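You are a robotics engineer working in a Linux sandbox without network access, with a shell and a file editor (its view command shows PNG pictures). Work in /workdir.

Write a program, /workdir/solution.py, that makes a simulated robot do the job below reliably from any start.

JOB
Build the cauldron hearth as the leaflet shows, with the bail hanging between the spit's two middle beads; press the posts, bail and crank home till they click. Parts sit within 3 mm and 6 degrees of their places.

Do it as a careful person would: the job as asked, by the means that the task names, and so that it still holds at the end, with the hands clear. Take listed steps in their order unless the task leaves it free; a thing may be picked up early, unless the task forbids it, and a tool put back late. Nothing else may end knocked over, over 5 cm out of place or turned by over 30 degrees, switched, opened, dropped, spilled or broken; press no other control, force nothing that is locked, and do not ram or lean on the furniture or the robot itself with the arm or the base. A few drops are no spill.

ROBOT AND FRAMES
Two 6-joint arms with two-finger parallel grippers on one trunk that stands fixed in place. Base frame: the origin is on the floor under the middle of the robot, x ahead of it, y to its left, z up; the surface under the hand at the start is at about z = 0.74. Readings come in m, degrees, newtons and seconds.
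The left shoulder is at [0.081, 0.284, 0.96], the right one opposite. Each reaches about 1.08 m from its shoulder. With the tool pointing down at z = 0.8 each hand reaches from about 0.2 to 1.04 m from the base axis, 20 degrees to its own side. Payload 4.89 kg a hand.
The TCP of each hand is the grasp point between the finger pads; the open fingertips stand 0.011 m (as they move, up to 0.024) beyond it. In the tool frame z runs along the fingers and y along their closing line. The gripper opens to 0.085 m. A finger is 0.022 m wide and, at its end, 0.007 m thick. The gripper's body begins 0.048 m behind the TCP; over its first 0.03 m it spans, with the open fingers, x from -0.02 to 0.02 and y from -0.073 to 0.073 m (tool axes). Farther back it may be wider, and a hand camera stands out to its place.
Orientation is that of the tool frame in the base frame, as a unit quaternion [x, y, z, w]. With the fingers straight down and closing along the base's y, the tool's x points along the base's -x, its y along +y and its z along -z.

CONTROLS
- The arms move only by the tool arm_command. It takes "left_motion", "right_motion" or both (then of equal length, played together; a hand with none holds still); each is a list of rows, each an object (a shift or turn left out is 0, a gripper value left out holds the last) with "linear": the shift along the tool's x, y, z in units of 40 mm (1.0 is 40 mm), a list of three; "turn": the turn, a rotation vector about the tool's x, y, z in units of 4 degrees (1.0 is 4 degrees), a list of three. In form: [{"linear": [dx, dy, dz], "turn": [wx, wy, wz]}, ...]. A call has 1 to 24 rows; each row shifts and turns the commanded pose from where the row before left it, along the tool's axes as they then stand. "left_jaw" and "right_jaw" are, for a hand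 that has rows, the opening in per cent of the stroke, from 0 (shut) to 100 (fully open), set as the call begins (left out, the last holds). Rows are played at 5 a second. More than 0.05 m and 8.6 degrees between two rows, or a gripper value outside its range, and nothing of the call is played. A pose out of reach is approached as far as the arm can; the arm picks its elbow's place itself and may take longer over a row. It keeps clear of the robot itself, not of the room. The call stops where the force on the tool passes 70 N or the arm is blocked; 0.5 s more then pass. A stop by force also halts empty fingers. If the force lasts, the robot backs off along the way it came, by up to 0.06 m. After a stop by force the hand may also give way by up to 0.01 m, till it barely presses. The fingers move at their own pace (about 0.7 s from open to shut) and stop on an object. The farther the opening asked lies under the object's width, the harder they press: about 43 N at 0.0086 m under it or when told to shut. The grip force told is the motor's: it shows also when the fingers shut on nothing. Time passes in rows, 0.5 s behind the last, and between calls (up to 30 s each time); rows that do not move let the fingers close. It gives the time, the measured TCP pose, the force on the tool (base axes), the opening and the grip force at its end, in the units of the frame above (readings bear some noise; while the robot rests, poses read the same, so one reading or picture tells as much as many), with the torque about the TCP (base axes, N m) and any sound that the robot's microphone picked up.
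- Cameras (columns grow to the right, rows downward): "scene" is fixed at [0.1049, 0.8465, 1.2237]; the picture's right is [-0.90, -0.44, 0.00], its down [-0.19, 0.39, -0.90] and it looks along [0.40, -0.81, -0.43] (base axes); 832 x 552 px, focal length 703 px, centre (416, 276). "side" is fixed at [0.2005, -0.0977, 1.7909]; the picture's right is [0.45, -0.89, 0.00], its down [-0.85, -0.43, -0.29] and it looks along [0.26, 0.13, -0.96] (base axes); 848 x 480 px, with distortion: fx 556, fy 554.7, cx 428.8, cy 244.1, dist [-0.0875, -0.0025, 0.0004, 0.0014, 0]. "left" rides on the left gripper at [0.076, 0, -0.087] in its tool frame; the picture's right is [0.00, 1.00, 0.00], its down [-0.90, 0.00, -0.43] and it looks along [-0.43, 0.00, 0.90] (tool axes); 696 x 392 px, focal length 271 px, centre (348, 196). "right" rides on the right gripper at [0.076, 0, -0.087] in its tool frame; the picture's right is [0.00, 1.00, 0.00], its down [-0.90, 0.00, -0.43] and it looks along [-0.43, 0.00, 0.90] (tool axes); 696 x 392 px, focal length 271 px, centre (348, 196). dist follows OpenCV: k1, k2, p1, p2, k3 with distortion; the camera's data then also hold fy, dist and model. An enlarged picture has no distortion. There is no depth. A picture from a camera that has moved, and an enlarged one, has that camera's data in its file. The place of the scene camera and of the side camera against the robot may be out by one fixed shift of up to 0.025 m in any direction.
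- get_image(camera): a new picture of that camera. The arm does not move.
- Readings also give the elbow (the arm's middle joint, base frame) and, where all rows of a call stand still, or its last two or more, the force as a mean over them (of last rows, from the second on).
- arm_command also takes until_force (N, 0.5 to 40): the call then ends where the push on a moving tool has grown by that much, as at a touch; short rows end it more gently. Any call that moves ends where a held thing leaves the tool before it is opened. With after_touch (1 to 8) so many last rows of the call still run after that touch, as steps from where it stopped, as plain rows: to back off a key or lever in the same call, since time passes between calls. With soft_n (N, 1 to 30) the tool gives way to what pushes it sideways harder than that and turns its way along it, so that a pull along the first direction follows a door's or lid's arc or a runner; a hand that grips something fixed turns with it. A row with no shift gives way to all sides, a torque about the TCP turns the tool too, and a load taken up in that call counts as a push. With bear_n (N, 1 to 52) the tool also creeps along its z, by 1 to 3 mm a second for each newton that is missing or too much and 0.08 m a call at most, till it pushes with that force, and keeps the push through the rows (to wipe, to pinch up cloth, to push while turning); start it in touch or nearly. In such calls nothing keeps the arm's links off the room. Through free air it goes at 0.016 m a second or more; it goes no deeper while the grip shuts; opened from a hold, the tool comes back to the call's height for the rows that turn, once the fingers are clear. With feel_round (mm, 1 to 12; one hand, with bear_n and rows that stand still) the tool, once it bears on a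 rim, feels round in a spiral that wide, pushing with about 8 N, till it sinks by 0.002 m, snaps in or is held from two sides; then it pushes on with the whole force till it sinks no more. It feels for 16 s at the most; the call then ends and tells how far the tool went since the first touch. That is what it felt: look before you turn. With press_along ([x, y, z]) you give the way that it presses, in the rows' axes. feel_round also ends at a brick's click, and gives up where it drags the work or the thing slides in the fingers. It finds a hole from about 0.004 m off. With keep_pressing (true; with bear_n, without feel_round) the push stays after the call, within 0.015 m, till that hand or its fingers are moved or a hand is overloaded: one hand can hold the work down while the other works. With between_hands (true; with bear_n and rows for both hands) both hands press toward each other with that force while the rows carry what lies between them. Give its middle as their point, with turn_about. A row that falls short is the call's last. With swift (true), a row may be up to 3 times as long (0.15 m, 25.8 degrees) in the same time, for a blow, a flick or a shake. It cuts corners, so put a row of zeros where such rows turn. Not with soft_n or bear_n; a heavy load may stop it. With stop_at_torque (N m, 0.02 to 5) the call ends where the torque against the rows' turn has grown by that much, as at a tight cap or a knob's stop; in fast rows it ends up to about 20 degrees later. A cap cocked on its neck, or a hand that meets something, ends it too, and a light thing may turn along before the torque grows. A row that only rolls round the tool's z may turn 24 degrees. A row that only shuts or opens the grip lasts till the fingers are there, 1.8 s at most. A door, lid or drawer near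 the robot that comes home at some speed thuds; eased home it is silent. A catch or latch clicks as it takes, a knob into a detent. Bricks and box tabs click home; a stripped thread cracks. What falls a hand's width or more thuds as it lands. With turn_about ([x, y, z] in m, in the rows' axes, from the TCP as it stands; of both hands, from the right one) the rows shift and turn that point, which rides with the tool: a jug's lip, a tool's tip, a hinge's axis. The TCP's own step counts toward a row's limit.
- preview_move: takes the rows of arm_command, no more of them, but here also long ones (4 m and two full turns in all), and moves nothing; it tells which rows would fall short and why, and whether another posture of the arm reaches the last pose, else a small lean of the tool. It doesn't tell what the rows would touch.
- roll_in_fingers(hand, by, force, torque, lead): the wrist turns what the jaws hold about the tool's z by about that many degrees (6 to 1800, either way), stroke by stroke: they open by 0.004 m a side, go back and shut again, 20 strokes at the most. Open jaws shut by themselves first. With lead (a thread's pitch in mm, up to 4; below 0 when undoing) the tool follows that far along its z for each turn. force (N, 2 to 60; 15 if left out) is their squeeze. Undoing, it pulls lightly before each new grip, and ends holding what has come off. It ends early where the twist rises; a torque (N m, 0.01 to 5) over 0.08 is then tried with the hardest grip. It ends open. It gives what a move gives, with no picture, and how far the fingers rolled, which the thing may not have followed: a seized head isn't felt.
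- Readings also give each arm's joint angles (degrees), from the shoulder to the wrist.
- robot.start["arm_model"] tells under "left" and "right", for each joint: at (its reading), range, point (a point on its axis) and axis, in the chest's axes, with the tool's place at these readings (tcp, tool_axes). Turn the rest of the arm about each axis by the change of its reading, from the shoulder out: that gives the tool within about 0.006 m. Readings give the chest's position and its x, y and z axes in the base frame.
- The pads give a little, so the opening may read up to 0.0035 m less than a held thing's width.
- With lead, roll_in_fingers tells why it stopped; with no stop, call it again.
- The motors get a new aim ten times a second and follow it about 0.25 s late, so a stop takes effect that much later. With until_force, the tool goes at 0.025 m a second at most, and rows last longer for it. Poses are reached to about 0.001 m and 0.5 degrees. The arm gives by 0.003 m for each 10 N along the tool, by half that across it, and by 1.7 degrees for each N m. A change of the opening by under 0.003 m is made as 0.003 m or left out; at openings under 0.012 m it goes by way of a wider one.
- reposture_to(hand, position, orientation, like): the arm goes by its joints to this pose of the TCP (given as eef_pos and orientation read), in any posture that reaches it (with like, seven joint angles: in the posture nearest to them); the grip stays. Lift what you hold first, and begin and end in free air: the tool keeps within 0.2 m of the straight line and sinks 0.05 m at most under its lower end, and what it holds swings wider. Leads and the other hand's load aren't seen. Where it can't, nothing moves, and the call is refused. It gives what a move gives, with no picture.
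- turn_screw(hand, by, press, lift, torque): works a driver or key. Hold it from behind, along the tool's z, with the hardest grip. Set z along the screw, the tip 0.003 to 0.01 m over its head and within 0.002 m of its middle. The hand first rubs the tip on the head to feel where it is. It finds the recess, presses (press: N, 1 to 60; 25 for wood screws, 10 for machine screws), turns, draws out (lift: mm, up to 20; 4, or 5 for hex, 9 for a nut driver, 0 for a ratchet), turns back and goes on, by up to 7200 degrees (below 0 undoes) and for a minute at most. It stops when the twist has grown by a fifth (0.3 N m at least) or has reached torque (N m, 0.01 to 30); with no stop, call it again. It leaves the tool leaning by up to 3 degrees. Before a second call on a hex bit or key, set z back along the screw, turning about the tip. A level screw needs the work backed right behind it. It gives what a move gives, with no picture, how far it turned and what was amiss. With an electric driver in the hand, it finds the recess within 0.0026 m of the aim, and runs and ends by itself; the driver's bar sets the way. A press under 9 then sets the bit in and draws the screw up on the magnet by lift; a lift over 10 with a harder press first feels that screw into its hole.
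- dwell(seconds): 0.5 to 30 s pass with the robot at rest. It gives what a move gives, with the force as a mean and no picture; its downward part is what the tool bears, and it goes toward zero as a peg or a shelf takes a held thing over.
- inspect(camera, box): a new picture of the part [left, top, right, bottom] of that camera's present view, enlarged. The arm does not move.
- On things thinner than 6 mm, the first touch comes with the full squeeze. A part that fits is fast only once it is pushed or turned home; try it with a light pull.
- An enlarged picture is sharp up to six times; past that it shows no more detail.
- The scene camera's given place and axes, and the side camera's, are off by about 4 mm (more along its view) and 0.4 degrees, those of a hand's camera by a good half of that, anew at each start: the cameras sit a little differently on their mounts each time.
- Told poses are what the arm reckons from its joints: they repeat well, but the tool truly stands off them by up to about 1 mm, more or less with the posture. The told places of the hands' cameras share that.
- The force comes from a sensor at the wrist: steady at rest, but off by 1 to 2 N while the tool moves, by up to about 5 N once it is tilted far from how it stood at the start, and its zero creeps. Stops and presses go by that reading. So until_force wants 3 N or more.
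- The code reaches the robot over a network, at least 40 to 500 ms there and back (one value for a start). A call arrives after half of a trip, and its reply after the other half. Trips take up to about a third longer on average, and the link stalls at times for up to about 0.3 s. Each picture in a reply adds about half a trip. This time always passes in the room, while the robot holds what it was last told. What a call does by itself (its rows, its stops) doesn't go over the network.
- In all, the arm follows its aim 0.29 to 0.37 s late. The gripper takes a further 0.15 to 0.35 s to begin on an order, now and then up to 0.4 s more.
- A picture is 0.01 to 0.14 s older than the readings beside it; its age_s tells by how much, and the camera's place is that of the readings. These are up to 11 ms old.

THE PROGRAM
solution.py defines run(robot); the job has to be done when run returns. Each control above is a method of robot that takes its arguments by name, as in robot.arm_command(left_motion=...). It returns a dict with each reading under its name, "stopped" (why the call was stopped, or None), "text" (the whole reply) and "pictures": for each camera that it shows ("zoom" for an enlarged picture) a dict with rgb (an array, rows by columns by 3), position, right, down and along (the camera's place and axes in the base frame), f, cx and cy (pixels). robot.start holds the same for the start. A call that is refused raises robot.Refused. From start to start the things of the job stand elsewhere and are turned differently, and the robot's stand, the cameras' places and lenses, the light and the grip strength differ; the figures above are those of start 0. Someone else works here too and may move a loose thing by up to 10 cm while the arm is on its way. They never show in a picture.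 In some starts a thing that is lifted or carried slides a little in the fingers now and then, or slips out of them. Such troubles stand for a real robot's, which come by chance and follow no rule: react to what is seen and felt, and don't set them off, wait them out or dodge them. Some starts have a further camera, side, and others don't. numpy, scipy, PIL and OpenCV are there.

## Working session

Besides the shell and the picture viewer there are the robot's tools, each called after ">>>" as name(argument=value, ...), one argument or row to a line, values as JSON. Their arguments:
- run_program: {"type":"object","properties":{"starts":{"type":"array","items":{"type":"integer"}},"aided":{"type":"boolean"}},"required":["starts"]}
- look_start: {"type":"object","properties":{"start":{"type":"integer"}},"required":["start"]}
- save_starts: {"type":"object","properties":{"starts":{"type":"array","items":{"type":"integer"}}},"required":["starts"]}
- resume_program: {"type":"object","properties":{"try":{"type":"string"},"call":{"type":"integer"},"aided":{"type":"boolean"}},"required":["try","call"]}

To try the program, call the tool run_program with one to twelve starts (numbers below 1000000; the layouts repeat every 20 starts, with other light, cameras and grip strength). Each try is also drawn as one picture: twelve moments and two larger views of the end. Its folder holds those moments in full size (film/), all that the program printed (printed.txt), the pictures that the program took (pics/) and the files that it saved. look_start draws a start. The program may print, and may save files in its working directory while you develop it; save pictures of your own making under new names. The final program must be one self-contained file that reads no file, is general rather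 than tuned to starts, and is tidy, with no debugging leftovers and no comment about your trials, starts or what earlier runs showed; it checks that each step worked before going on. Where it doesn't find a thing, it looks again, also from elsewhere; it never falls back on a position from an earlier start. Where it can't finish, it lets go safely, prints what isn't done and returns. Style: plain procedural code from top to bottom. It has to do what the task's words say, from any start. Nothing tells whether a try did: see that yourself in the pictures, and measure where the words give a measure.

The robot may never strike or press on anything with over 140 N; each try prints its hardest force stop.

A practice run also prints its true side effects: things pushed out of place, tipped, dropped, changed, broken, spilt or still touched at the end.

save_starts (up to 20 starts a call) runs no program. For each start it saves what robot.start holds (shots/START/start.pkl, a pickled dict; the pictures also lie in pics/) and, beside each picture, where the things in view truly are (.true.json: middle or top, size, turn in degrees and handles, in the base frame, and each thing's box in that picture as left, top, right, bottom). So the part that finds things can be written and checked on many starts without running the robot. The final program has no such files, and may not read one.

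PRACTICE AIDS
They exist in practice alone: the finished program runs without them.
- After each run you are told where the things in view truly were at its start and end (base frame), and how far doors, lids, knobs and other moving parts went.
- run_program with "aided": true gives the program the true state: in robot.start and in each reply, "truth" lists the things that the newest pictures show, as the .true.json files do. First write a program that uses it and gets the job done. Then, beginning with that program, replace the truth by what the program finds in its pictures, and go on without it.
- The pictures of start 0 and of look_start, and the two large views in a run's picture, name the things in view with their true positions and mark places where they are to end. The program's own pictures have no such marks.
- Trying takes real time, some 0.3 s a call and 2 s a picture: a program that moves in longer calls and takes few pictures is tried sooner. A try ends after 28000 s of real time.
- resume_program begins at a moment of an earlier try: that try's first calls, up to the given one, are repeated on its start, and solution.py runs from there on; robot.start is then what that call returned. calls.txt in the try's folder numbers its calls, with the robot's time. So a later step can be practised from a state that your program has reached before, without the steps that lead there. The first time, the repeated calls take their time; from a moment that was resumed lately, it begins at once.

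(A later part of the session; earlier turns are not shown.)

```bash
cd /workdir; ls; ls dev dev/src runs; wc -l dev/src/*.py dev/*.py; cat dev/src/10_geom.py dev/src/20_shapes.py
```

```text
dev
pics
runs
shots
solution.py
start0
dev:
devlog.py
e1.py
e2.py
kin.py
lib0.py
mont.py
src
t.py
util.py

dev/src:
10_geom.py
20_shapes.py
40_fit.py
50_arm.py

runs:
002_start0
003_start0
004_start0
005_start0
006_start0
006_start1
006_start2
007_start1
   70 dev/src/10_geom.py
   99 dev/src/20_shapes.py
  178 dev/src/40_fit.py
  135 dev/src/50_arm.py
    8 dev/devlog.py
   29 dev/e1.py
   51 dev/e2.py
   22 dev/kin.py
   75 dev/lib0.py
   11 dev/mont.py
    9 dev/t.py
   94 dev/util.py
  781 total
import cv2
import numpy as np
from scipy.spatial.transform import Rotation

MM = 0.001
X, Y, Z = np.eye(3)


# ---------------------------------------------------------------- poses (4 x 4 matrices)

def shift(*v):
    T = np.eye(4)
    T[:3, 3] = np.ravel(v)
    return T


def turn(axis, degrees):
    T = np.eye(4)
    T[:3, :3] = Rotation.from_rotvec(unit(axis) * np.radians(degrees)).as_matrix()
    return T


def unit(v):
    v = np.asarray(v, float)
    return v / np.maximum(np.linalg.norm(v, axis=-1, keepdims=True), 1e-12)


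def length(v):
    return float(np.linalg.norm(v))


def inv(T):
    return np.linalg.inv(T)


def apply(T, points):
    return np.asarray(points, float) @ T[:3, :3].T + T[:3, 3]


def frame(origin, z, x):
    """The pose at origin with this z axis and its x axis as near to x as can be."""
    z = unit(z)
    y = unit(np.cross(z, x))
    T = shift(origin)
    T[:3, :3] = np.column_stack([np.cross(y, z), y, z])
    return T


def nudged(T, twist):
    """T shifted by twist[:3] and turned about its own origin by twist[3:], both in base axes."""
    out = shift(T[:3, 3] + twist[:3])
    out[:3, :3] = Rotation.from_rotvec(twist[3:]).as_matrix() @ T[:3, :3]
    return out


def twist_between(A, B):
    return np.r_[B[:3, 3] - A[:3, 3], Rotation.from_matrix(B[:3, :3] @ A[:3, :3].T).as_rotvec()]


def angle(a, b):
    return float(np.degrees(np.arccos(np.clip(unit(a) @ unit(b), -1, 1))))


def heading(v):
    return float(np.degrees(np.arctan2(v[1], v[0])))


def bearing(degrees):
    return np.array([np.cos(np.radians(degrees)), np.sin(np.radians(degrees)), 0.0])


# ---------------------------------------------------------------- triangle meshes (sizes in mm)

def solid(points, faces):
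    points, faces = np.asarray(points, float) * MM, np.asarray(faces)
    if np.linalg.det(points[faces]).sum() < 0:
        faces = faces[:, ::-1]
    return points, faces


def band(rings, sides):
    """The faces that join so many rings of so many points each."""
    i, j = np.meshgrid(np.arange(rings - 1) * sides, np.arange(sides))
    a, b = (i + j).ravel(), (i + (j + 1) % sides).ravel()
    return np.r_[np.c_[a, b, b + sides], np.c_[a, b + sides, a + sides]]


def lathe(profile, sides=32):
    """A solid turned about z from (radius, height) pairs, closed at both ends."""
    profile = [(0.01, profile[0][1])] + list(profile) + [(0.01, profile[-1][1])]
    a = np.arange(sides) * 2 * np.pi / sides
    points = np.concatenate([np.c_[r * np.cos(a), r * np.sin(a), np.full(sides, z)] for r, z in profile])
    return solid(points, band(len(profile), sides))


def ball(radius):
    a = np.radians(np.arange(-75, 90, 25))
    return lathe(list(zip(radius * np.cos(a), radius * np.sin(a))), 16)


def plate(outline, low, high):
    """An anticlockwise outline in x and y, drawn out along z."""
    outline, n = np.array(outline, float), len(outline)
    left, cap = list(range(n)), []
    while len(left) > 2:
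        ear = left[:3]
        a, b, c = outline[ear]
        others = outline[left[3:]]
        covered = (side_of(a, b, others) > 0) & (side_of(b, c, others) > 0) & (side_of(c, a, others) >= 0)
        if side_of(a, b, c) > 0 and not covered.any():
            cap.append(ear)
            left.pop(1)
        left = left[1:] + left[:1]
    points = np.r_[np.c_[outline, np.full(n, low)], np.c_[outline, np.full(n, high)]]
    return solid(points, np.r_[band(2, n), np.array(cap)[:, ::-1], np.array(cap) + n])


def side_of(a, b, p):
    return (b[..., 0] - a[..., 0]) * (p[..., 1] - a[..., 1]) - (b[..., 1] - a[..., 1]) * (p[..., 0] - a[..., 0])


def mirrored(half):
    return list(half) + [(-x, y) for x, y in half[::-1] if x > 0]


def block(x, y, z):
    return plate([(x[0], y[0]), (x[1], y[0]), (x[1], y[1]), (x[0], y[1])], *z)


def placed(piece, T):
    return apply(T, piece[0]), piece[1]


def at(x, y, z=0.0):
    return shift(x * MM, y * MM, z * MM)


def rod(a, b, radius):
    along = np.subtract(b, a)
    piece = lathe([(radius, 0), (radius, length(along))], 16)
    return placed(piece, frame(np.multiply(a, MM), along, [0.1, 1, 0]))


def ring(radius, z, x=0.0, y=0.0):
    return [(x + radius * np.cos(a), y + radius * np.sin(a), z) for a in np.arange(32) * np.pi / 16]


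def oblong(x, y, half_x, half_y, z=0.0):
    return [(x + i * half_x, y + j * half_y, z) for i, j in ((-1, -1), (1, -1), (1, 1), (-1, 1))]


def shape(pieces, drawn=(), crease=50):
    """Joins pieces into one mesh with its edges. drawn: closed lines that show on its faces."""
    starts = np.cumsum([0] + [len(points) for points, _ in pieces])
    points = np.concatenate([points for points, _ in pieces])
    faces = np.concatenate([faces + start for (_, faces), start in zip(pieces, starts)])
    corners = points[faces]
    normals = unit(np.cross(corners[:, 1] - corners[:, 0], corners[:, 2] - corners[:, 0]))
    sides = np.sort(faces[:, [0, 1, 1, 2, 2, 0]].reshape(-1, 2), axis=1)
    order = np.lexsort(sides.T)
    twin = (sides[order[:-1]] == sides[order[1:]]).all(1)
    first, second = order[:-1][twin], order[1:][twin]
    bend = (normals[first // 3] * normals[second // 3]).sum(1)
    first, second, bend = first[bend < 0.99999], second[bend < 0.99999], bend[bend < 0.99999]
    lines = [np.stack([loop, np.roll(loop, 1, axis=0)], 1) * MM for loop in map(np.array, drawn)]
    return dict(points=points, faces=faces, normals=normals, edges=points[sides[first]],
                beside=np.c_[first // 3, second // 3], sharp=bend < np.cos(np.radians(crease)),
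                lines=np.concatenate(lines + [np.zeros((0, 2, 3))]))
```

```bash
cd /workdir/dev; cat src/40_fit.py src/50_arm.py
```

```text
# ---------------------------------------------------------------- fitting shapes to pictures

def as_view(picture, correction):
    told = shift(picture['position'])
    axes = np.column_stack([picture['right'], picture['down'], picture['along']])
    told[:3, :3] = Rotation.from_matrix(axes).as_matrix()
    lab = cv2.cvtColor(picture['rgb'].astype(np.float32) / 255, cv2.COLOR_RGB2Lab)
    return dict(pose=told @ correction, told=told, f=picture['f'], rgb=picture['rgb'],
                centre=np.array([picture['cx'], picture['cy']]) - 0.5,
                lab=cv2.GaussianBlur(lab, (0, 0), 0.8) * np.float32([1, 1.5, 1.5]), screens=[])


def project(view, points):
    """Pixels and depths of points of the base frame."""
    c = apply(inv(view['pose']), points)
    return c[..., :2] / np.maximum(c[..., 2:], 1e-3) * view['f'] + view['centre'], c[..., 2]


def rays(view, pixels):
    flat = (np.asarray(pixels, float) - view['centre']) / view['f']
    return np.concatenate([flat, np.ones_like(flat[..., :1])], -1) @ view['pose'][:3, :3].T


def on_level(view, pixels, z):
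    d, eye = rays(view, pixels), view['pose'][:3, 3]
    return eye + d * (z - eye[2]) / d[..., 2:]


def in_picture(view, pixels, margin=3):
    size = np.array(view['rgb'].shape[1::-1])
    return ((pixels > margin) & (pixels < size - 1 - margin)).all(-1)


def sample(image, pixels):
    pixels = pixels.astype(np.float32)
    return cv2.remap(image, pixels[..., 0], pixels[..., 1], cv2.INTER_LINEAR, borderMode=cv2.BORDER_REPLICATE)


def facing(form, T, view):
    eye = apply(inv(T), view['pose'][:3, 3])
    return ((eye - form['points'][form['faces'][:, 0]]) * form['normals']).sum(1) > 0


def hidden(view, points, solids):
    """Which points lie behind one of the solids, given as (shape, pose)."""
    pixels, depth = project(view, points)
    out = np.zeros(len(points), bool)
    for form, T in solids:
        uv, z = project(view, apply(T, form['points']))
        faces = form['faces'][facing(form, T, view) & (z[form['faces']] > 0.01).all(1)]
        corners = uv[faces]
        low, high = corners.min(1), corners.max(1)
        i, j = np.nonzero((pixels[:, :1] >= low[:, 0]) & (pixels[:, :1] <= high[:, 0])
                          & (pixels[:, 1:] >= low[:, 1]) & (pixels[:, 1:] <= high[:, 1]))
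        a, b, c = corners[j].transpose(1, 0, 2)
        shares = np.c_[side_of(b, c, pixels[i]), side_of(c, a, pixels[i]), side_of(a, b, pixels[i])]
        shares /= np.minimum(shares.sum(1, keepdims=True), -1e-12)
        nearness = (shares / z[faces[j]]).sum(1)
        out[i[(shares > 0).all(1) & (nearness * (depth[i] - 0.4 * MM) > 1)]] = True
    return out


def outline(view, form, T, others=(), count=260):
    """Points on the visible edges of a shape: its frame's coordinates and each edge's normal in the picture."""
    front = facing(form, T, view)[form['beside']]
    shown = (front[:, 0] != front[:, 1]) | (form['sharp'] & front.any(1))
    edges = np.r_[form['edges'][shown], form['lines']]
    ends, depth = project(view, apply(T, edges))
    step = ends[:, 1] - ends[:, 0]
    span = np.linalg.norm(step, axis=1) * (depth > 0.02).all(1)
    total = np.cumsum(span)
    marks = np.arange(0.5, min(total[-1] / 2.5, 20 * count)) * max(2.5, total[-1] / (20 * count))
    k = np.minimum(np.searchsorted(total, marks), len(span) - 1)
    points = edges[k, 1] + (edges[k, 0] - edges[k, 1]) * ((total[k] - marks) / np.maximum(span[k], 1e-9))[:, None]
    keep = np.flatnonzero(in_picture(view, project(view, apply(T, points))[0]))
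    keep = keep[::len(keep) // (2 * count) + 1]
    keep = keep[~hidden(view, apply(T, points[keep]), [(form, T)] + list(others) + view['screens'])]
    return points[keep], unit(step[k[keep]] @ [[0, 1], [-1, 0]])


def edge_strength(view, pixels, normals, reach):
    """How sharply the colour changes along each normal, out to reach pixels on both sides."""
    gap = max(0.7, reach / 30)
    offsets = np.arange(-np.ceil(reach / gap) - 2, np.ceil(reach / gap) + 3) * gap
    lines = pixels[:, None] + normals[:, None] * offsets[:, None]
    along = (normals @ [[0, 1], [-1, 0]])[:, None]
    colour = sum(sample(view['lab'], lines + along * s) for s in (-3, -1.5, 0, 1.5, 3)) / 5
    sideways = (sample(view['lab'], lines + along * 1.5) - sample(view['lab'], lines - along * 1.5)) / 3
    across = np.linalg.norm(colour[:, 2:] - colour[:, :-2], axis=2) / (2 * gap)
    strength = across - 0.5 * np.linalg.norm(sideways[:, 1:-1], axis=2)
    return offsets[1:-1], np.maximum(strength, 0) * in_picture(view, lines[:, 1:-1], 1), across


def edges_near(view, pixels, normals, reach):
    """The four clearest edges along each normal: their offsets in pixels and their clearness from 0 to 1."""
    offsets, strength, across = edge_strength(view, pixels, normals, reach)
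    before, here, after = across[:, :-2], across[:, 1:-1], across[:, 2:]
    peaks = np.where((here > before) & (here >= after), strength[:, 1:-1], 0)
    exact = offsets[1:-1] + (offsets[1] - offsets[0]) * (after - before) / np.maximum(
        2 * (2 * here - before - after), 1e-6)
    best = np.argsort(-peaks, axis=1)[:, :4]
    peaks = np.take_along_axis(peaks, best, 1)
    return np.take_along_axis(exact, best, 1) * (peaks > 0), peaks ** 2 / (peaks ** 2 + 1.2 ** 2)


def body(form, T, slack_mm, slack_degrees, axes=np.eye(4)):
    """A shape to be fitted, with how far it may be off along and about the given axes."""
    slack = np.r_[np.ones(3) * slack_mm * MM, np.radians(np.ones(3) * slack_degrees)]
    basis = np.kron(np.eye(2), axes[:3, :3])
    return dict(form=form, pose=T, guess=T, trust=basis @ np.diag(slack ** -2.0) @ basis.T, score=0.0, scores=[])


def matches(view, item, others, reach):
    """Edges near a body's outline (offsets in m), and how a shift or turn of the body changes the offsets."""
    local, normals = outline(view, item['form'], item['pose'], others)
    if len(local) < 8:
        return None
    points = apply(item['pose'], local)
    pixels, depth = project(view, points)
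    offsets, clearness = edges_near(view, pixels, normals, max(3.0, reach * view['f'] / np.median(depth)))
    push = np.c_[normals, -(normals * (pixels - view['centre'])).sum(1) / view['f']] @ view['pose'][:3, :3].T
    return dict(points=points, push=push, offsets=offsets * (depth / view['f'])[:, None], clearness=clearness,
                pixel=np.median(depth) / view['f'])


def lever(match, origin):
    return np.c_[match['push'], np.cross(match['points'] - origin, match['push'])]


def fit(views, bodies, reach=3 * MM, cameras=()):
    """Moves the bodies till their outlines lie on the pictures' edges, and scores each by the share that does.

    cameras: (views, slack in mm, slack in degrees) for views whose common camera may be off too.
    """
    cameras = [(group, body(None, np.eye(4), mm, degrees)) for group, mm, degrees in cameras]
    unknowns = list(bodies) + [error for _, error in cameras]
    size = 6 * len(unknowns)
    reaches = [reach * 0.6 ** k for k in range(12) if reach * 0.6 ** k > 0.5 * MM] + [0.5 * MM, 0.4 * MM]
    for reach in reaches:
        found = []
        for view in views:
            for n, item in enumerate(bodies):
                match = matches(view, item, [(b['form'], b['pose']) for b in bodies if b is not item], reach)
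                if match is None:
                    continue
                J = np.zeros((len(match['points']), size))
                J[:, 6 * n:6 * n + 6] = lever(match, item['pose'][:3, 3])
                for k, (group, _) in enumerate(cameras, len(bodies)):
                    if any(view is member for member in group):
                        J[:, 6 * k:6 * k + 6] = -lever(match, view['pose'][:3, 3]) @ np.kron(
                            np.eye(2), view['pose'][:3, :3])
                found.append((item, match, J))
        step = np.zeros(size)
        for width in reach * np.array([0.6, 0.5, 0.4, 0.35]):
            H, g = np.zeros((size, size)), np.zeros(size)
            for n, item in enumerate(unknowns):
                H[6 * n:6 * n + 6, 6 * n:6 * n + 6] = item['trust']
                g[6 * n:6 * n + 6] = item['trust'] @ twist_between(item['pose'], item['guess'])
            for _, match, J in found:
                spread = max(width, 0.7 * match['pixel'])
                odds = match['clearness'] * np.exp(-0.5 * ((match['offsets'] - (J @ step)[:, None]) / spread) ** 2)
                odds *= min(1.0, 60 / len(J)) / (odds.sum(1, keepdims=True) + 0.15) / spread ** 2
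                H += J.T @ (J * odds.sum(1)[:, None])
                g += J.T @ (odds * match['offsets']).sum(1)
            step = np.linalg.solve(H, g)
        for n, item in enumerate(unknowns):
            item['pose'] = nudged(item['pose'], step[6 * n:6 * n + 6])
            item['doubt'] = np.sqrt(np.diag(np.linalg.inv(H))[6 * n:6 * n + 6])
        for k, (group, _) in enumerate(cameras, len(bodies)):
            for view in group:
                view['pose'] = view['pose'] @ nudged(np.eye(4), step[6 * k:6 * k + 6])
    for item in bodies:
        hits = [(m['clearness'] * (abs(m['offsets'] - (J @ step)[:, None]) < max(0.3 * MM, m['pixel']))).max(1)
                for owner, m, J in found if owner is item]
        item['scores'] = [float(h.mean()) for h in hits]
        item['score'] = float(np.concatenate(hits).mean()) if hits else 0.0


# ---------------------------------------------------------------- the arms

DOWN = frame([0, 0, 0], -Z, -X)
MOUNT = frame([0.0758, 0, -0.0874], [-0.43, 0, 0.9028], Y)
STROKE = 0.085
JOINTS = [0, 1, 3, 4, 5, 6]
STATE = {}
HANDS = {}


def connect(robot):
    STATE.clear()
    STATE['robot'] = robot
    chest = np.array(robot.start['chest position'])
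    for name, side in (('left', 1), ('right', -1)):
        model = robot.start['arm_model'][name]
        axes = np.array(model['tool_axes'])
        HANDS[name] = dict(name=name, side=side, zero=np.array(model['at'])[JOINTS],
                           limits=np.array(model['range'])[JOINTS], pivots=np.array(model['point'])[JOINTS] + chest,
                           axes=unit(np.array(model['axis'])[JOINTS]), correction=np.eye(4), opening=STROKE,
                           zero_pose=frame(model['tcp'] + chest, axes[2], axes[0]), held=None)
    take_readings(robot.start)
    for hand in HANDS.values():
        hand['aim'] = hand['pose']


def other(hand):
    return HANDS['left' if hand['name'] == 'right' else 'right']


def take_readings(reply):
    for name, hand in HANDS.items():
        hand['pose'] = shift(reply[name + '_eef_pos'])
        hand['pose'][:3, :3] = Rotation.from_quat(reply[name + '_orientation']).as_matrix()
        hand['joints'] = np.array(reply[name + '_joint angles'])[JOINTS]
        hand['force'] = np.array(reply.get(name + '_mean force') or reply[name + '_wrist_force'])
        hand['width'] = reply[name + '_gripper_width']
        hand['squeeze'] = reply[name + '_gripper_force']
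    return reply


def forward(hand, joints):
    """The tool's pose at these joint angles, with a point on each joint's axis and those axes."""
    T, pivots, axes = np.eye(4), [], []
    turns = Rotation.from_rotvec(hand['axes'] * np.radians(joints - hand['zero'])[:, None]).as_matrix()
    for R, pivot, axis in zip(turns, hand['pivots'], hand['axes']):
        pivots.append(apply(T, pivot))
        axes.append(T[:3, :3] @ axis)
        link = shift(pivot - R @ pivot)
        link[:3, :3] = R
        T = T @ link
    return T @ hand['zero_pose'], np.array(pivots), np.array(axes)


def joints_for(hand, T):
    """The joint angles that reach T with the elbow up, or None if T is not within easy reach."""
    joints = np.array([0, 15, 110, 125, 90, 0.0])
    weights = np.array([1, 1, 1, 0.25, 0.25, 0.25])
    for _ in range(40):
        now, pivots, axes = forward(hand, joints)
        error = twist_between(now, T)
        if length(error * weights) < 0.2 * MM:
            break
        spin = axes[5] @ error[3:]
        if abs(spin) > 0.3:
            joints[5] += np.degrees(spin)
            continue
        J = (np.c_[np.cross(axes, now[:3, 3] - pivots), axes] * weights).T
        step = np.degrees(np.linalg.solve(J.T @ J + 1e-5 * np.eye(6), J.T @ (error * weights)))
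        joints += step * min(1, 20 / abs(step).max())
    else:
        return None
    joints[5] = (joints[5] + 180) % 360 - 180
    low = np.maximum(hand['limits'][:, 0] + 6, [-120, -60, 20, -60, 18, -180])
    high = np.minimum(hand['limits'][:, 1] - 6, [120, 90, 154, 260, 160, 180])
    return joints if (joints > low).all() and (joints < high).all() else None


def between(A, B, step=0.04, degrees=8.0):
    """Evenly spaced poses from A (left out) to B."""
    twist = twist_between(A, B)
    count = int(np.ceil(max(length(twist[:3]) / step, np.degrees(length(twist[3:])) / degrees, 0.5)))
    return [nudged(A, twist * (k + 1) / count) for k in range(count)]


def rows_for(start, poses):
    steps = [twist_between(np.eye(4), inv(A) @ B) for A, B in zip([start] + poses, poses)]
    return [dict(linear=(s[:3] / 0.04).tolist(), turn=(np.degrees(s[3:]) / 4).tolist()) for s in steps]


def play(hand, poses, opening=None, **options):
    """Sends the tool through the poses, and keeps track of the pose that the arm is aiming at."""
    name = hand['name']
    if opening is not None:
        hand['opening'] = float(np.clip(opening, 0, STROKE))
        options[name + '_jaw'] = 100 * hand['opening'] / STROKE
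    for k in range(0, len(poses), 24):
        options[name + '_motion'] = rows_for(hand['aim'], poses[k:k + 24])
        reply = take_readings(STATE['robot'].arm_command(**options))
        if reply['stopped'] or 'bear_n' in options or 'soft_n' in options:
            hand['aim'] = hand['pose']
            break
        hand['aim'] = poses[k:k + 24][-1]
    return reply


def glide(hand, T, step=0.04, opening=None, **options):
    return play(hand, between(hand['aim'], T, step), opening, **options)


def set_jaw(hand, opening):
    return play(hand, [hand['aim']], opening)


def fingertip(width):
    """How far the fingertips stand beyond the TCP at this opening."""
    return np.sqrt(0.0571 ** 2 - (width / 2 - 0.0055) ** 2) - 0.0326


def look(hand, points=None, margin=0.006):
    """A picture from the hand's camera, enlarged round the points if any are given."""
    if points is None:
        reply = STATE['robot'].get_image(camera=hand['name'])
        return as_view(reply['pictures'][hand['name']], hand['correction'])
    lens = STATE['robot'].start['pictures'][hand['name']]
    size = np.array(lens['rgb'].shape[1::-1])
    camera = dict(pose=hand['pose'] @ MOUNT @ hand['correction'], f=lens['f'], centre=np.array([lens['cx'], lens['cy']]))
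    pixels, depth = project(camera, np.reshape(points, (-1, 3)))
    low, high = pixels.min(0), pixels.max(0)
    half = size * np.clip(((high - low) / 2 + margin * lens['f'] / depth.mean()) / size, 1 / 12, 0.5).max()
    middle = np.clip((low + high) / 2, half, size - half)
    reply = STATE['robot'].inspect(camera=hand['name'], box=[int(round(v)) for v in (*(middle - half), *(middle + half))])
    return as_view(reply['pictures']['zoom'], hand['correction'])
```

```bash
cd /workdir/dev; cat devlog.py util.py mont.py e2.py
```

```text
import pickle
np.set_printoptions(precision=4, suppress=True, linewidth=170)
def keep(name, view, **extra):
    pickle.dump(dict(view, lab=None, screens=[], **extra), open(name + '.pkl', 'wb'))
    return view
def tell(tag, hand, reply):
    known = ('left_', 'right_', 'chest', 'time_s', 'left joints', 'right joints')
    print(tag, hand['pose'][:3, 3], 'F', hand['force'], 'w', hand['width'], hand['squeeze'], '|', ' / '.join(l for l in reply['text'].split('\n') if not l.startswith(known)))
import pickle, glob, os, sys, json
import numpy as np, cv2
np.set_printoptions(precision=4,suppress=True,linewidth=170)
def load_src(g, upto='99'):
    for f in sorted(glob.glob('/workdir/dev/src/*.py')):
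        if os.path.basename(f)[:2] <= upto:
            exec(compile(open(f).read(), f, 'exec'), g)
def pk(run,n): return pickle.load(open(f'/workdir/runs/{run}/{n}.pkl','rb'))
def rectify(view, T, xr, yr, px=0.2, grid=5, gamma=0.8):
    """picture of plane z=0 of T; x to the right, y up; ranges in mm"""
    xs=np.arange(xr[0],xr[1],px); ys=np.arange(yr[1],yr[0],-px)
    P=np.stack(list(np.meshgrid(xs,ys))+[np.zeros((len(ys),len(xs)))],-1)*1e-3
    M=np.linalg.inv(view['pose'])@T
    C=P@M[:3,:3].T+M[:3,3]
    uv=(C[...,:2]/C[...,2:]*view['f']+view['centre']).astype(np.float32)
    im=cv2.remap(view['rgb'],uv[...,0],uv[...,1],cv2.INTER_CUBIC)[...,::-1]
    im=(255*(im/255.)**gamma).astype(np.uint8)
    ov=im.copy()
    for x in np.arange(np.ceil(xr[0]/grid)*grid,xr[1],grid):
        u=int(round((x-xr[0])/px)); cv2.line(ov,(u,0),(u,im.shape[0]),(255,0,0),1)
    for y in np.arange(np.ceil(yr[0]/grid)*grid,yr[1],grid):
        v=int(round((yr[1]-y)/px)); cv2.line(ov,(0,v),(im.shape[1],v),(255,0,0),1)
    im=cv2.addWeighted(im,0.75,ov,0.25,0)
    for x in np.arange(np.ceil(xr[0]/grid/2)*grid*2,xr[1],2*grid):
        cv2.putText(im,f'{x:g}',(int((x-xr[0])/px)+1,im.shape[0]-3),0,0.4,(255,0,0),1)
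    for y in np.arange(np.ceil(yr[0]/grid/2)*grid*2,yr[1],2*grid):
        cv2.putText(im,f'{y:g}',(1,int((yr[1]-y)/px)-2),0,0.4,(255,0,0),1)
    return im
def tile(ims,cols,path='/tmp/a.png'):
    rows=[]
    for i in range(0,len(ims),cols):
        r=ims[i:i+cols]; H=max(a.shape[0] for a in r)
        rows.append(np.hstack([np.pad(a,((0,H-a.shape[0]+3),(0,3),(0,0))) for a in r]))
    W=max(r.shape[1] for r in rows)
    cv2.imwrite(path,np.vstack([np.pad(r,((0,0),(0,W-r.shape[1]),(0,0))) for r in rows]))
def overlay(g, view, bodies, scale=1, crop=False):
    im=(255*(view['rgb'][...,::-1]/255.)**0.8).astype(np.uint8)
    im=cv2.resize(im,None,fx=scale,fy=scale,interpolation=cv2.INTER_CUBIC)
    allp=[]
    for k,b in enumerate(bodies):
        loc,n=g['outline'](view,b['form'],b['pose'],[(o['form'],o['pose']) for o in bodies if o is not b],count=500)
        uv=(g['project'](view,g['apply'](b['pose'],loc))[0]+0.5)*scale-0.5
        if k==0: allp=uv
        for u,v in uv: cv2.circle(im,(int(round(u)),int(round(v))),0 if scale<2 else 1,[(255,0,0),(255,0,255),(0,160,0),(255,255,0)][k%4],-1)
    if crop and len(allp):
        lo=np.maximum(allp.min(0)-25,0).astype(int); hi=(allp.max(0)+25).astype(int)
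        im=im[lo[1]:hi[1],lo[0]:hi[0]]
    return im[::-1,::-1].copy()
def refine(g, maker, theta, sets, names=None, free=None, reach=0.6e-3, iters=3, cams=None, prior=1.0):
    """sets: list of (views, body, cameras); optimises theta (mm) jointly with the poses"""
    theta=dict(theta); keys=free or list(theta); t0=dict(theta)
    for it in range(iters):
        form=maker(**theta); E=np.r_[form['edges'],form['lines']]
        dE=[]
        for k in keys:
            f2=maker(**{**theta,k:theta[k]+0.01}); E2=np.r_[f2['edges'],f2['lines']]
            assert E2.shape==E.shape,k
            dE.append((E2-E)/0.01)
        nk=len(keys); Ht=np.eye(nk)/prior**2; gt=np.array([t0[k]-theta[k] for k in keys])/prior**2
        for views,b,cameras in sets:
            b['form']=form; g['fit'](views,[b],reach,cameras)
            size=nk+6+6*len(cameras); H=np.zeros((size,size)); G=np.zeros(size); H[nk:nk+6,nk:nk+6]=b['trust']
            for c,(grp,mm,dg) in enumerate(cameras): H[nk+6+6*c:nk+12+6*c,nk+6+6*c:nk+12+6*c]=g['body'](None,np.eye(4),mm,dg)['trust']
            for v in views:
                m=g['matches'](v,b,[],reach)
                if m is None: continue
                loc=g['apply'](np.linalg.inv(b['pose']),m['points'])
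                d=E[:,1]-E[:,0]; t=np.clip(((loc[:,None]-E[:,0])*d).sum(-1)/np.maximum((d*d).sum(-1),1e-14),0,1)
                j=np.linalg.norm(E[:,0]+t[...,None]*d-loc[:,None],axis=-1).argmin(1); t=t[np.arange(len(j)),j][:,None]
                J=np.zeros((len(j),size))
                for i in range(nk): J[:,i]=(((dE[i][j,0]*(1-t)+dE[i][j,1]*t)@b['pose'][:3,:3].T)*m['push']).sum(1)
                J[:,nk:nk+6]=g['lever'](m,b['pose'][:3,3])
                for c,(grp,_,_) in enumerate(cameras):
                    if any(v is x for x in grp): J[:,nk+6+6*c:nk+12+6*c]=-g['lever'](m,v['pose'][:3,3])@np.kron(np.eye(2),v['pose'][:3,:3])
                sp=max(reach*0.5,m['pixel'])
                o=m['clearness']*np.exp(-0.5*(m['offsets']/sp)**2); o/=(o.sum(1,keepdims=True)+0.15)*sp**2
                H+=J.T@(J*o.sum(1)[:,None]); G+=J.T@(o*m['offsets']).sum(1)
            K=np.linalg.solve(H[nk:,nk:],H[nk:,:nk]).T
            Ht+=H[:nk,:nk]-K@H[nk:,:nk]; gt+=G[:nk]-K@G[nk:]
        st=np.linalg.solve(Ht,gt)
        for k,s in zip(keys,st): theta[k]+=s
    sd=np.sqrt(np.diag(np.linalg.inv(Ht)))
    print({k:f'{theta[k]:.2f}±{s:.2f}' for k,s in zip(keys,sd)})
    for views,b,cameras in sets:
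        b['form']=maker(**theta); g['fit'](views,[b],reach,cameras); print('  score',np.round(b['scores'],2),b['pose'][:3,3])
    return theta
def corr0(g,h):
    t={'right':[1.45,-1.48,4.13,-0.15,-0.17,0.08],'left':[-0.65,0.55,1.95,0.075,0.207,-0.045]}[h]
    return g['nudged'](np.eye(4),np.array(t)/[1e3,1e3,1e3,57.3,57.3,57.3])
def defaults(f):
    import inspect
    return {k:v.default for k,v in inspect.signature(f).parameters.items()}
def vw(run,n):
    v=pk(run,n); v['lab']=cv2.GaussianBlur(cv2.cvtColor(v['rgb'].astype(np.float32)/255,cv2.COLOR_RGB2Lab),(0,0),0.8)*np.float32([1,1.5,1.5]); return v
import sys,pickle,cv2,numpy as np
d=sys.argv[1]; cols=int(sys.argv[2]); ims=[]
for n in sys.argv[3:]:
    try:
        im=pickle.load(open(f'{d}/{n}.pkl','rb'))['rgb'][::-1,::-1,::-1].copy()
    except FileNotFoundError:
        im=np.zeros((392,696,3),np.uint8)
    im=(255*(im/255.)**0.75).astype(np.uint8)
    cv2.putText(im,n,(5,20),0,0.6,(255,0,0),2); ims.append(im)
while len(ims)%cols: ims.append(np.zeros_like(ims[0]))
cv2.imwrite('/tmp/a.png',np.vstack([np.hstack(ims[i:i+cols]) for i in range(0,len(ims),cols)]))
def run(robot):
    connect(robot)
    L, R = HANDS['left'], HANDS['right']
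    k = [1e3,1e3,1e3,57.3,57.3,57.3]
    R['correction'] = nudged(np.eye(4), np.array([1.45,-1.48,4.13,-0.15,-0.17,0.08])/k)
    L['correction'] = nudged(np.eye(4), np.array([-0.65,0.55,1.95,0.075,0.207,-0.045])/k)
    def show(name, h, p, yaw, w, tipz, low, S=None, tilt=np.eye(4), half=0.02):
        o = other(h)
        G = shift(p[0], p[1], tipz) @ tilt @ turn(Z, yaw) @ DOWN @ shift(0, 0, -fingertip(w))
        up = lambda T, z: shift(0, 0, z - T[2, 3]) @ T
        glide(h, up(h['aim'], 1.0)); glide(h, up(G, 1.0), opening=w + 0.016)
        glide(h, shift(0, 0, 0.03) @ G); glide(h, G, 0.015)
        tell(name + ' grip', h, set_jaw(h, 0))
        glide(h, shift(0, 0, 0.03) @ G, 0.01); tell(' up', h, glide(h, up(G, 0.99)))
        P = shift(0.43, 0.0, 0.93 + low) @ turn(Z, 0) @ DOWN
        glide(h, up(P, 1.02)); glide(h, P); set_jaw(h, None)
        tip = apply(h['pose'], [0, 0, fingertip(w) + low - half * 0.4])
        keep(name + '_own', look(h, tip, half), tool=h['pose'], width=h['width'])
        for j, y in enumerate((0, -75 * h['side'])):
            glide(h, shift(P[:3, 3]) @ turn(Z, y) @ DOWN); set_jaw(h, None)
            keep(f'{name}_{j}', look(o, tip, half), tool=h['pose'], width=h['width'])
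        return G
    def back(h, G):
        up = lambda T, z: shift(0, 0, z - T[2, 3]) @ T
        glide(h, up(h['aim'], 1.02)); glide(h, up(G, 1.0)); glide(h, shift(0, 0, 0.03) @ G)
        tell(' back', h, glide(h, G, 0.005, until_force=6)); print('  left to go', h['pose'][2, 3] - G[2, 3]); set_jaw(h, h['width'] + 0.015); glide(h, up(G, 1.0))
    def observer(o):
        T = shift(0.40, o['side'] * 0.21, 0.875) @ turn(Z, -o['side'] * 82) @ turn(Y, -72) @ DOWN @ inv(shift(MOUNT[:3, 3])) 
        T = shift(0.50, o['side'] * 0.20, 0.90) @ turn(Z, -o['side'] * 112) @ turn(Y, -75) @ DOWN @ inv(shift(MOUNT[:3, 3]))
        T = shift(0.36, o['side'] * 0.22, 0.90) @ turn(Z, -o['side'] * 68) @ turn(Y, -80) @ DOWN @ inv(shift(MOUNT[:3, 3]))
        print(joints_for(o, T))
        return T
    # the left hand watches
    T = shift(0.52, 0.22, 0.91) @ turn(Z, -115) @ turn(Y, -78) @ DOWN @ inv(shift(MOUNT[:3, 3]))
    T = shift(0.36, 0.24, 0.90) @ turn(Z, -72) @ turn(Y, -75) @ DOWN @ inv(shift(MOUNT[:3, 3]))
    print(joints_for(L, T), T[:3, 3])
    glide(L, shift(0.45, 0.3, 1.05) @ DOWN); glide(L, shift(0, 0, 0.06) @ T); tell('obs', L, glide(L, T))
    G = show('bail', R, [0.5654, -0.205], 92, 0.003, 0.798, 0.045, half=0.04); back(R, G)
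    G = show('plug', R, [0.545, -0.297], 0, 0.014, 0.781, 0.03, half=0.03); back(R, G)
    G = show('big', R, [0.296, -0.2253], 0, 0.011, 0.7495, 0.005, tilt=turn(Y, -14), half=0.012); back(R, G)
    G = show('little', R, [0.2995, -0.31], 0, 0.011, 0.749, 0.005, tilt=turn(Y, -21), half=0.012); back(R, G)
    G = show('post', R, [0.5635, -0.11], 2, 0.006, 0.872, 0.125, half=0.02); back(R, G)
    glide(R, shift(0.45, -0.3, 1.05) @ DOWN)
    glide(L, shift(0, 0, 0.08) @ L['aim']); glide(L, shift(0.45, 0.3, 1.05) @ DOWN)
    T = shift(0.36, -0.24, 0.90) @ turn(Z, 72) @ turn(Y, -75) @ DOWN @ inv(shift(MOUNT[:3, 3]))
    glide(R, shift(0, 0, 0.06) @ T); tell('obs', R, glide(R, T))
    G = show('head', L, [0.55, 0.33], -88, 0.006, 0.772, 0.026, half=0.025); back(L, G)
    G = show('broom', L, [0.552, 0.265], 0, 0.0045, 0.81, 0.064, half=0.025); back(L, G)
    G = show('stone', L, [0.366, 0.327], 0, 0.022, 0.7495, 0.003, half=0.012); back(L, G)
    G = show('pumpkin', L, [0.308, 0.388], 0, 0.028, 0.751, 0.003, half=0.016); back(L, G)
    G = show('fire', L, [0.488, 0.4015], 90, 0.036, 0.7525, 0.005, tilt=turn(X, -22), half=0.022); back(L, G)
```

View /workdir/start0/pics/000_side.png

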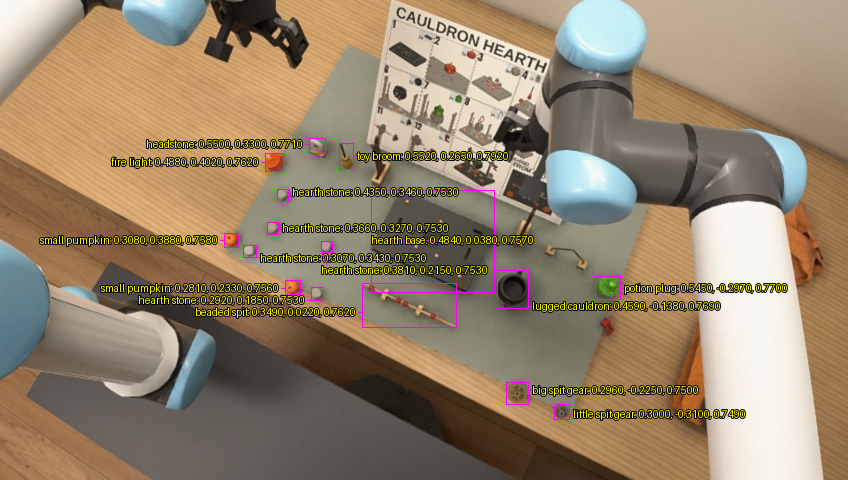

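View /workdir/start0/pics/000_scene.png

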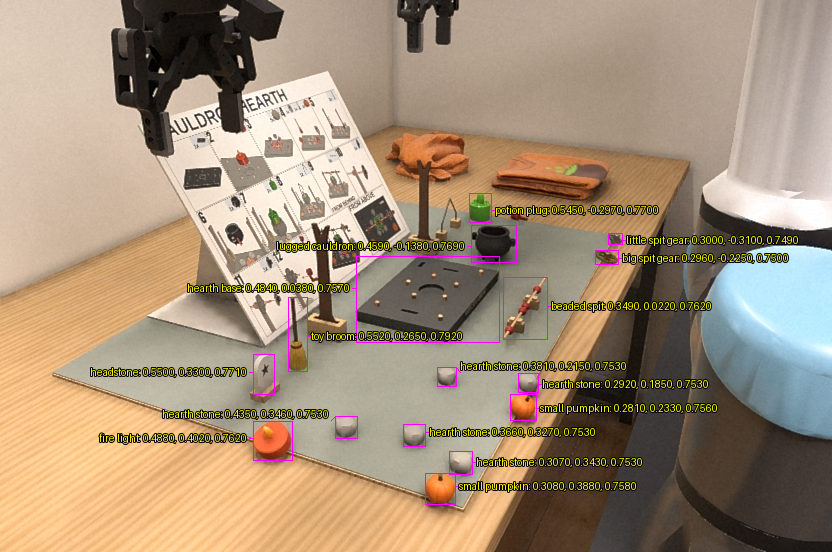

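```bash
cd /workdir; ls runs/004_start0 runs/005_start0; python3 -c "
import json
d=json.load(open('shots/0/pics/000_side.true.json'))
for t in d if isinstance(d,list) else d['things']: print(t)
" 2>&1 | cut -c1-260; ls shots/0/pics
```

```text
runs/004_start0:
bail_side.pkl
bail_top.pkl
base_top.pkl
base_z0.pkl
base_z1.pkl
base_z2.pkl
base_z3.pkl
base_z4.pkl
big_side.pkl
big_top.pkl
broom.pkl
calls.txt
caul_front.pkl
caul_side.pkl
caul_top.pkl
crank_a.pkl
crank_b.pkl
crank_top.pkl
film
film.png
fire.pkl
head.pkl
head_side.pkl
head_top.pkl
little_side.pkl
little_top.pkl
pics
plug_side.pkl
plug_top.pkl
post_front.pkl
post_side.pkl
post_side_bot.pkl
post_side_top.pkl
printed.txt
pumpkin.pkl
pumpkin_top.pkl
solution.py
spit_side.pkl
spit_top.pkl
stone.pkl
stone_top.pkl

runs/005_start0:
cal_left0.pkl
cal_left0w.pkl
cal_left1.pkl
cal_left1w.pkl
cal_left2.pkl
cal_left2w.pkl
cal_left3.pkl
cal_left3w.pkl
cal_right0.pkl
cal_right0w.pkl
cal_right1.pkl
cal_right1w.pkl
cal_right2.pkl
cal_right2w.pkl
cal_right3.pkl
cal_right3w.pkl
calls.txt
film
film.png
fing_left0.0.pkl
fing_left0.03.pkl
fing_left0.03w.pkl
fing_left0.0w.pkl
fing_right0.0.pkl
fing_right0.03.pkl
fing_right0.03w.pkl
fing_right0.0w.pkl
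grip_front0.pkl
grip_front0z.pkl
grip_front30.pkl
grip_front30z.pkl
grip_front85.pkl
grip_side.pkl
pics
post_face.pkl
post_face_bot.pkl
post_face_top.pkl
printed.txt
solution.py
{'name': 'hearth base', 'centre': [0.484, 0.038, 0.757], 'size': [0.2, 0.132, 0.023], 'yaw': -88.0, 'tilt': 0, 'foot_top_z': [0.746, 0.769], 'box': [371, 190, 494, 292]}
{'name': 'fire light', 'centre': [0.488, 0.402, 0.762], 'size': [0.036, 0.036, 0.033], 'yaw': 132.0, 'tilt': 22, 'foot_top_z': [0.737, 0.787], 'box': [265, 153, 283, 171]}
{'name': 'hearth stone', 'centre': [0.292, 0.185, 0.753], 'size': [0.022, 0.022, 0.015], 'yaw': -89.0, 'tilt': 0, 'foot_top_z': [0.746, 0.761], 'box': [311, 287, 323, 300]}
{'name': 'hearth stone', 'centre': [0.366, 0.327, 0.753], 'size': [0.022, 0.022, 0.015], 'yaw': 49.0, 'tilt': 0, 'foot_top_z': [0.746, 0.761], 'box': [267, 222, 278, 234]}
{'name': 'hearth stone', 'centre': [0.307, 0.343, 0.753], 'size': [0.022, 0.022, 0.015], 'yaw': -4.0, 'tilt': 0, 'foot_top_z': [0.746, 0.761], 'box': [243, 245, 256, 257]}
{'name': 'hearth stone', 'centre': [0.435, 0.346, 0.753], 'size': [0.022, 0.022, 0.015], 'yaw': 168.0, 'tilt': 0, 'foot_top_z': [0.746, 0.761], 'box': [277, 189, 288, 201]}
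{'name': 'hearth stone', 'centre': [0.381, 0.215, 0.753], 'size': [0.022, 0.022, 0.015], 'yaw': -162.0, 'tilt': 0, 'foot_top_z': [0.746, 0.761], 'box': [321, 241, 332, 252]}
{'name': 'small pumpkin', 'centre': [0.308, 0.388, 0.758], 'size': [0.028, 0.028, 0.025], 'yaw': -127.0, 'tilt': 0, 'foot_top_z': [0.746, 0.771], 'box': [224, 233, 238, 247]}
{'name': 'small pumpkin', 'centre': [0.281, 0.233, 0.756], 'size': [0.028, 0.028, 0.025], 'yaw': 43.0, 'tilt': 22, 'foot_top_z': [0.738, 0.775], 'box': [285, 280, 300, 294]}
{'name': 'toy broom', 'centre': [0.552, 0.265, 0.792], 'size': [0.021, 0.021, 0.092], 'yaw': -88.0, 'tilt': 0, 'foot_top_z': [0.746, 0.838], 'box': [339, 143, 353, 169]}
{'name': 'headstone', 'centre': [0.55, 0.33, 0.771], 'size': [0.028, 0.006, 0.05], 'yaw': -88.0, 'tilt': 0, 'foot_top_z': [0.746, 0.795], 'box': [309, 138, 325, 153]}
{'name': 'lugged cauldron', 'centre': [0.459, -0.138, 0.769], 'size': [0.073, 0.058, 0.047], 'yaw': 2.0, 'tilt': 0, 'foot_top_z': [0.746, 0.793], 'box': [497, 270, 528, 308]}
{'name': 'potion plug', 'centre': [0.545, -0.297, 0.77], 'size': [0.039, 0.039, 0.048], 'yaw': 156.0, 'tilt': 0, 'foot_top_z': [0.746, 0.794], 'box': [595, 276, 620, 299]}
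{'name': 'beaded spit', 'centre': [0.349, 0.022, 0.762], 'size': [0.012, 0.012, 0.192], 'yaw': -178.0, 'tilt': 90, 'foot_top_z': [0.756, 0.767], 'box': [362, 283, 456, 327]}
{'name': 'big spit gear', 'centre': [0.296, -0.225, 0.75], 'size': [0.037, 0.036, 0.01], 'yaw': -141.0, 'tilt': 14, 'foot_top_z': [0.738, 0.761], 'box': [506, 382, 528, 404]}
{'name': 'little spit gear', 'centre': [0.3, -0.31, 0.749], 'size': [0.025, 0.024, 0.01], 'yaw': -63.0, 'tilt': 21, 'foot_top_z': [0.739, 0.76], 'box': [554, 404, 569, 419]}
000_left.json
000_left.png
000_left.true.json
000_right.json
000_right.png
000_right.true.json
000_scene.json
000_scene.png
000_scene.true.json
000_side.json
000_side.png
000_side.true.json
```

```bash
cd /workdir/dev; python3 mont.py ../runs/004_start0 2 crank_top crank_a crank_b bail_side spit_top big_side
```

```text
(no output)
```

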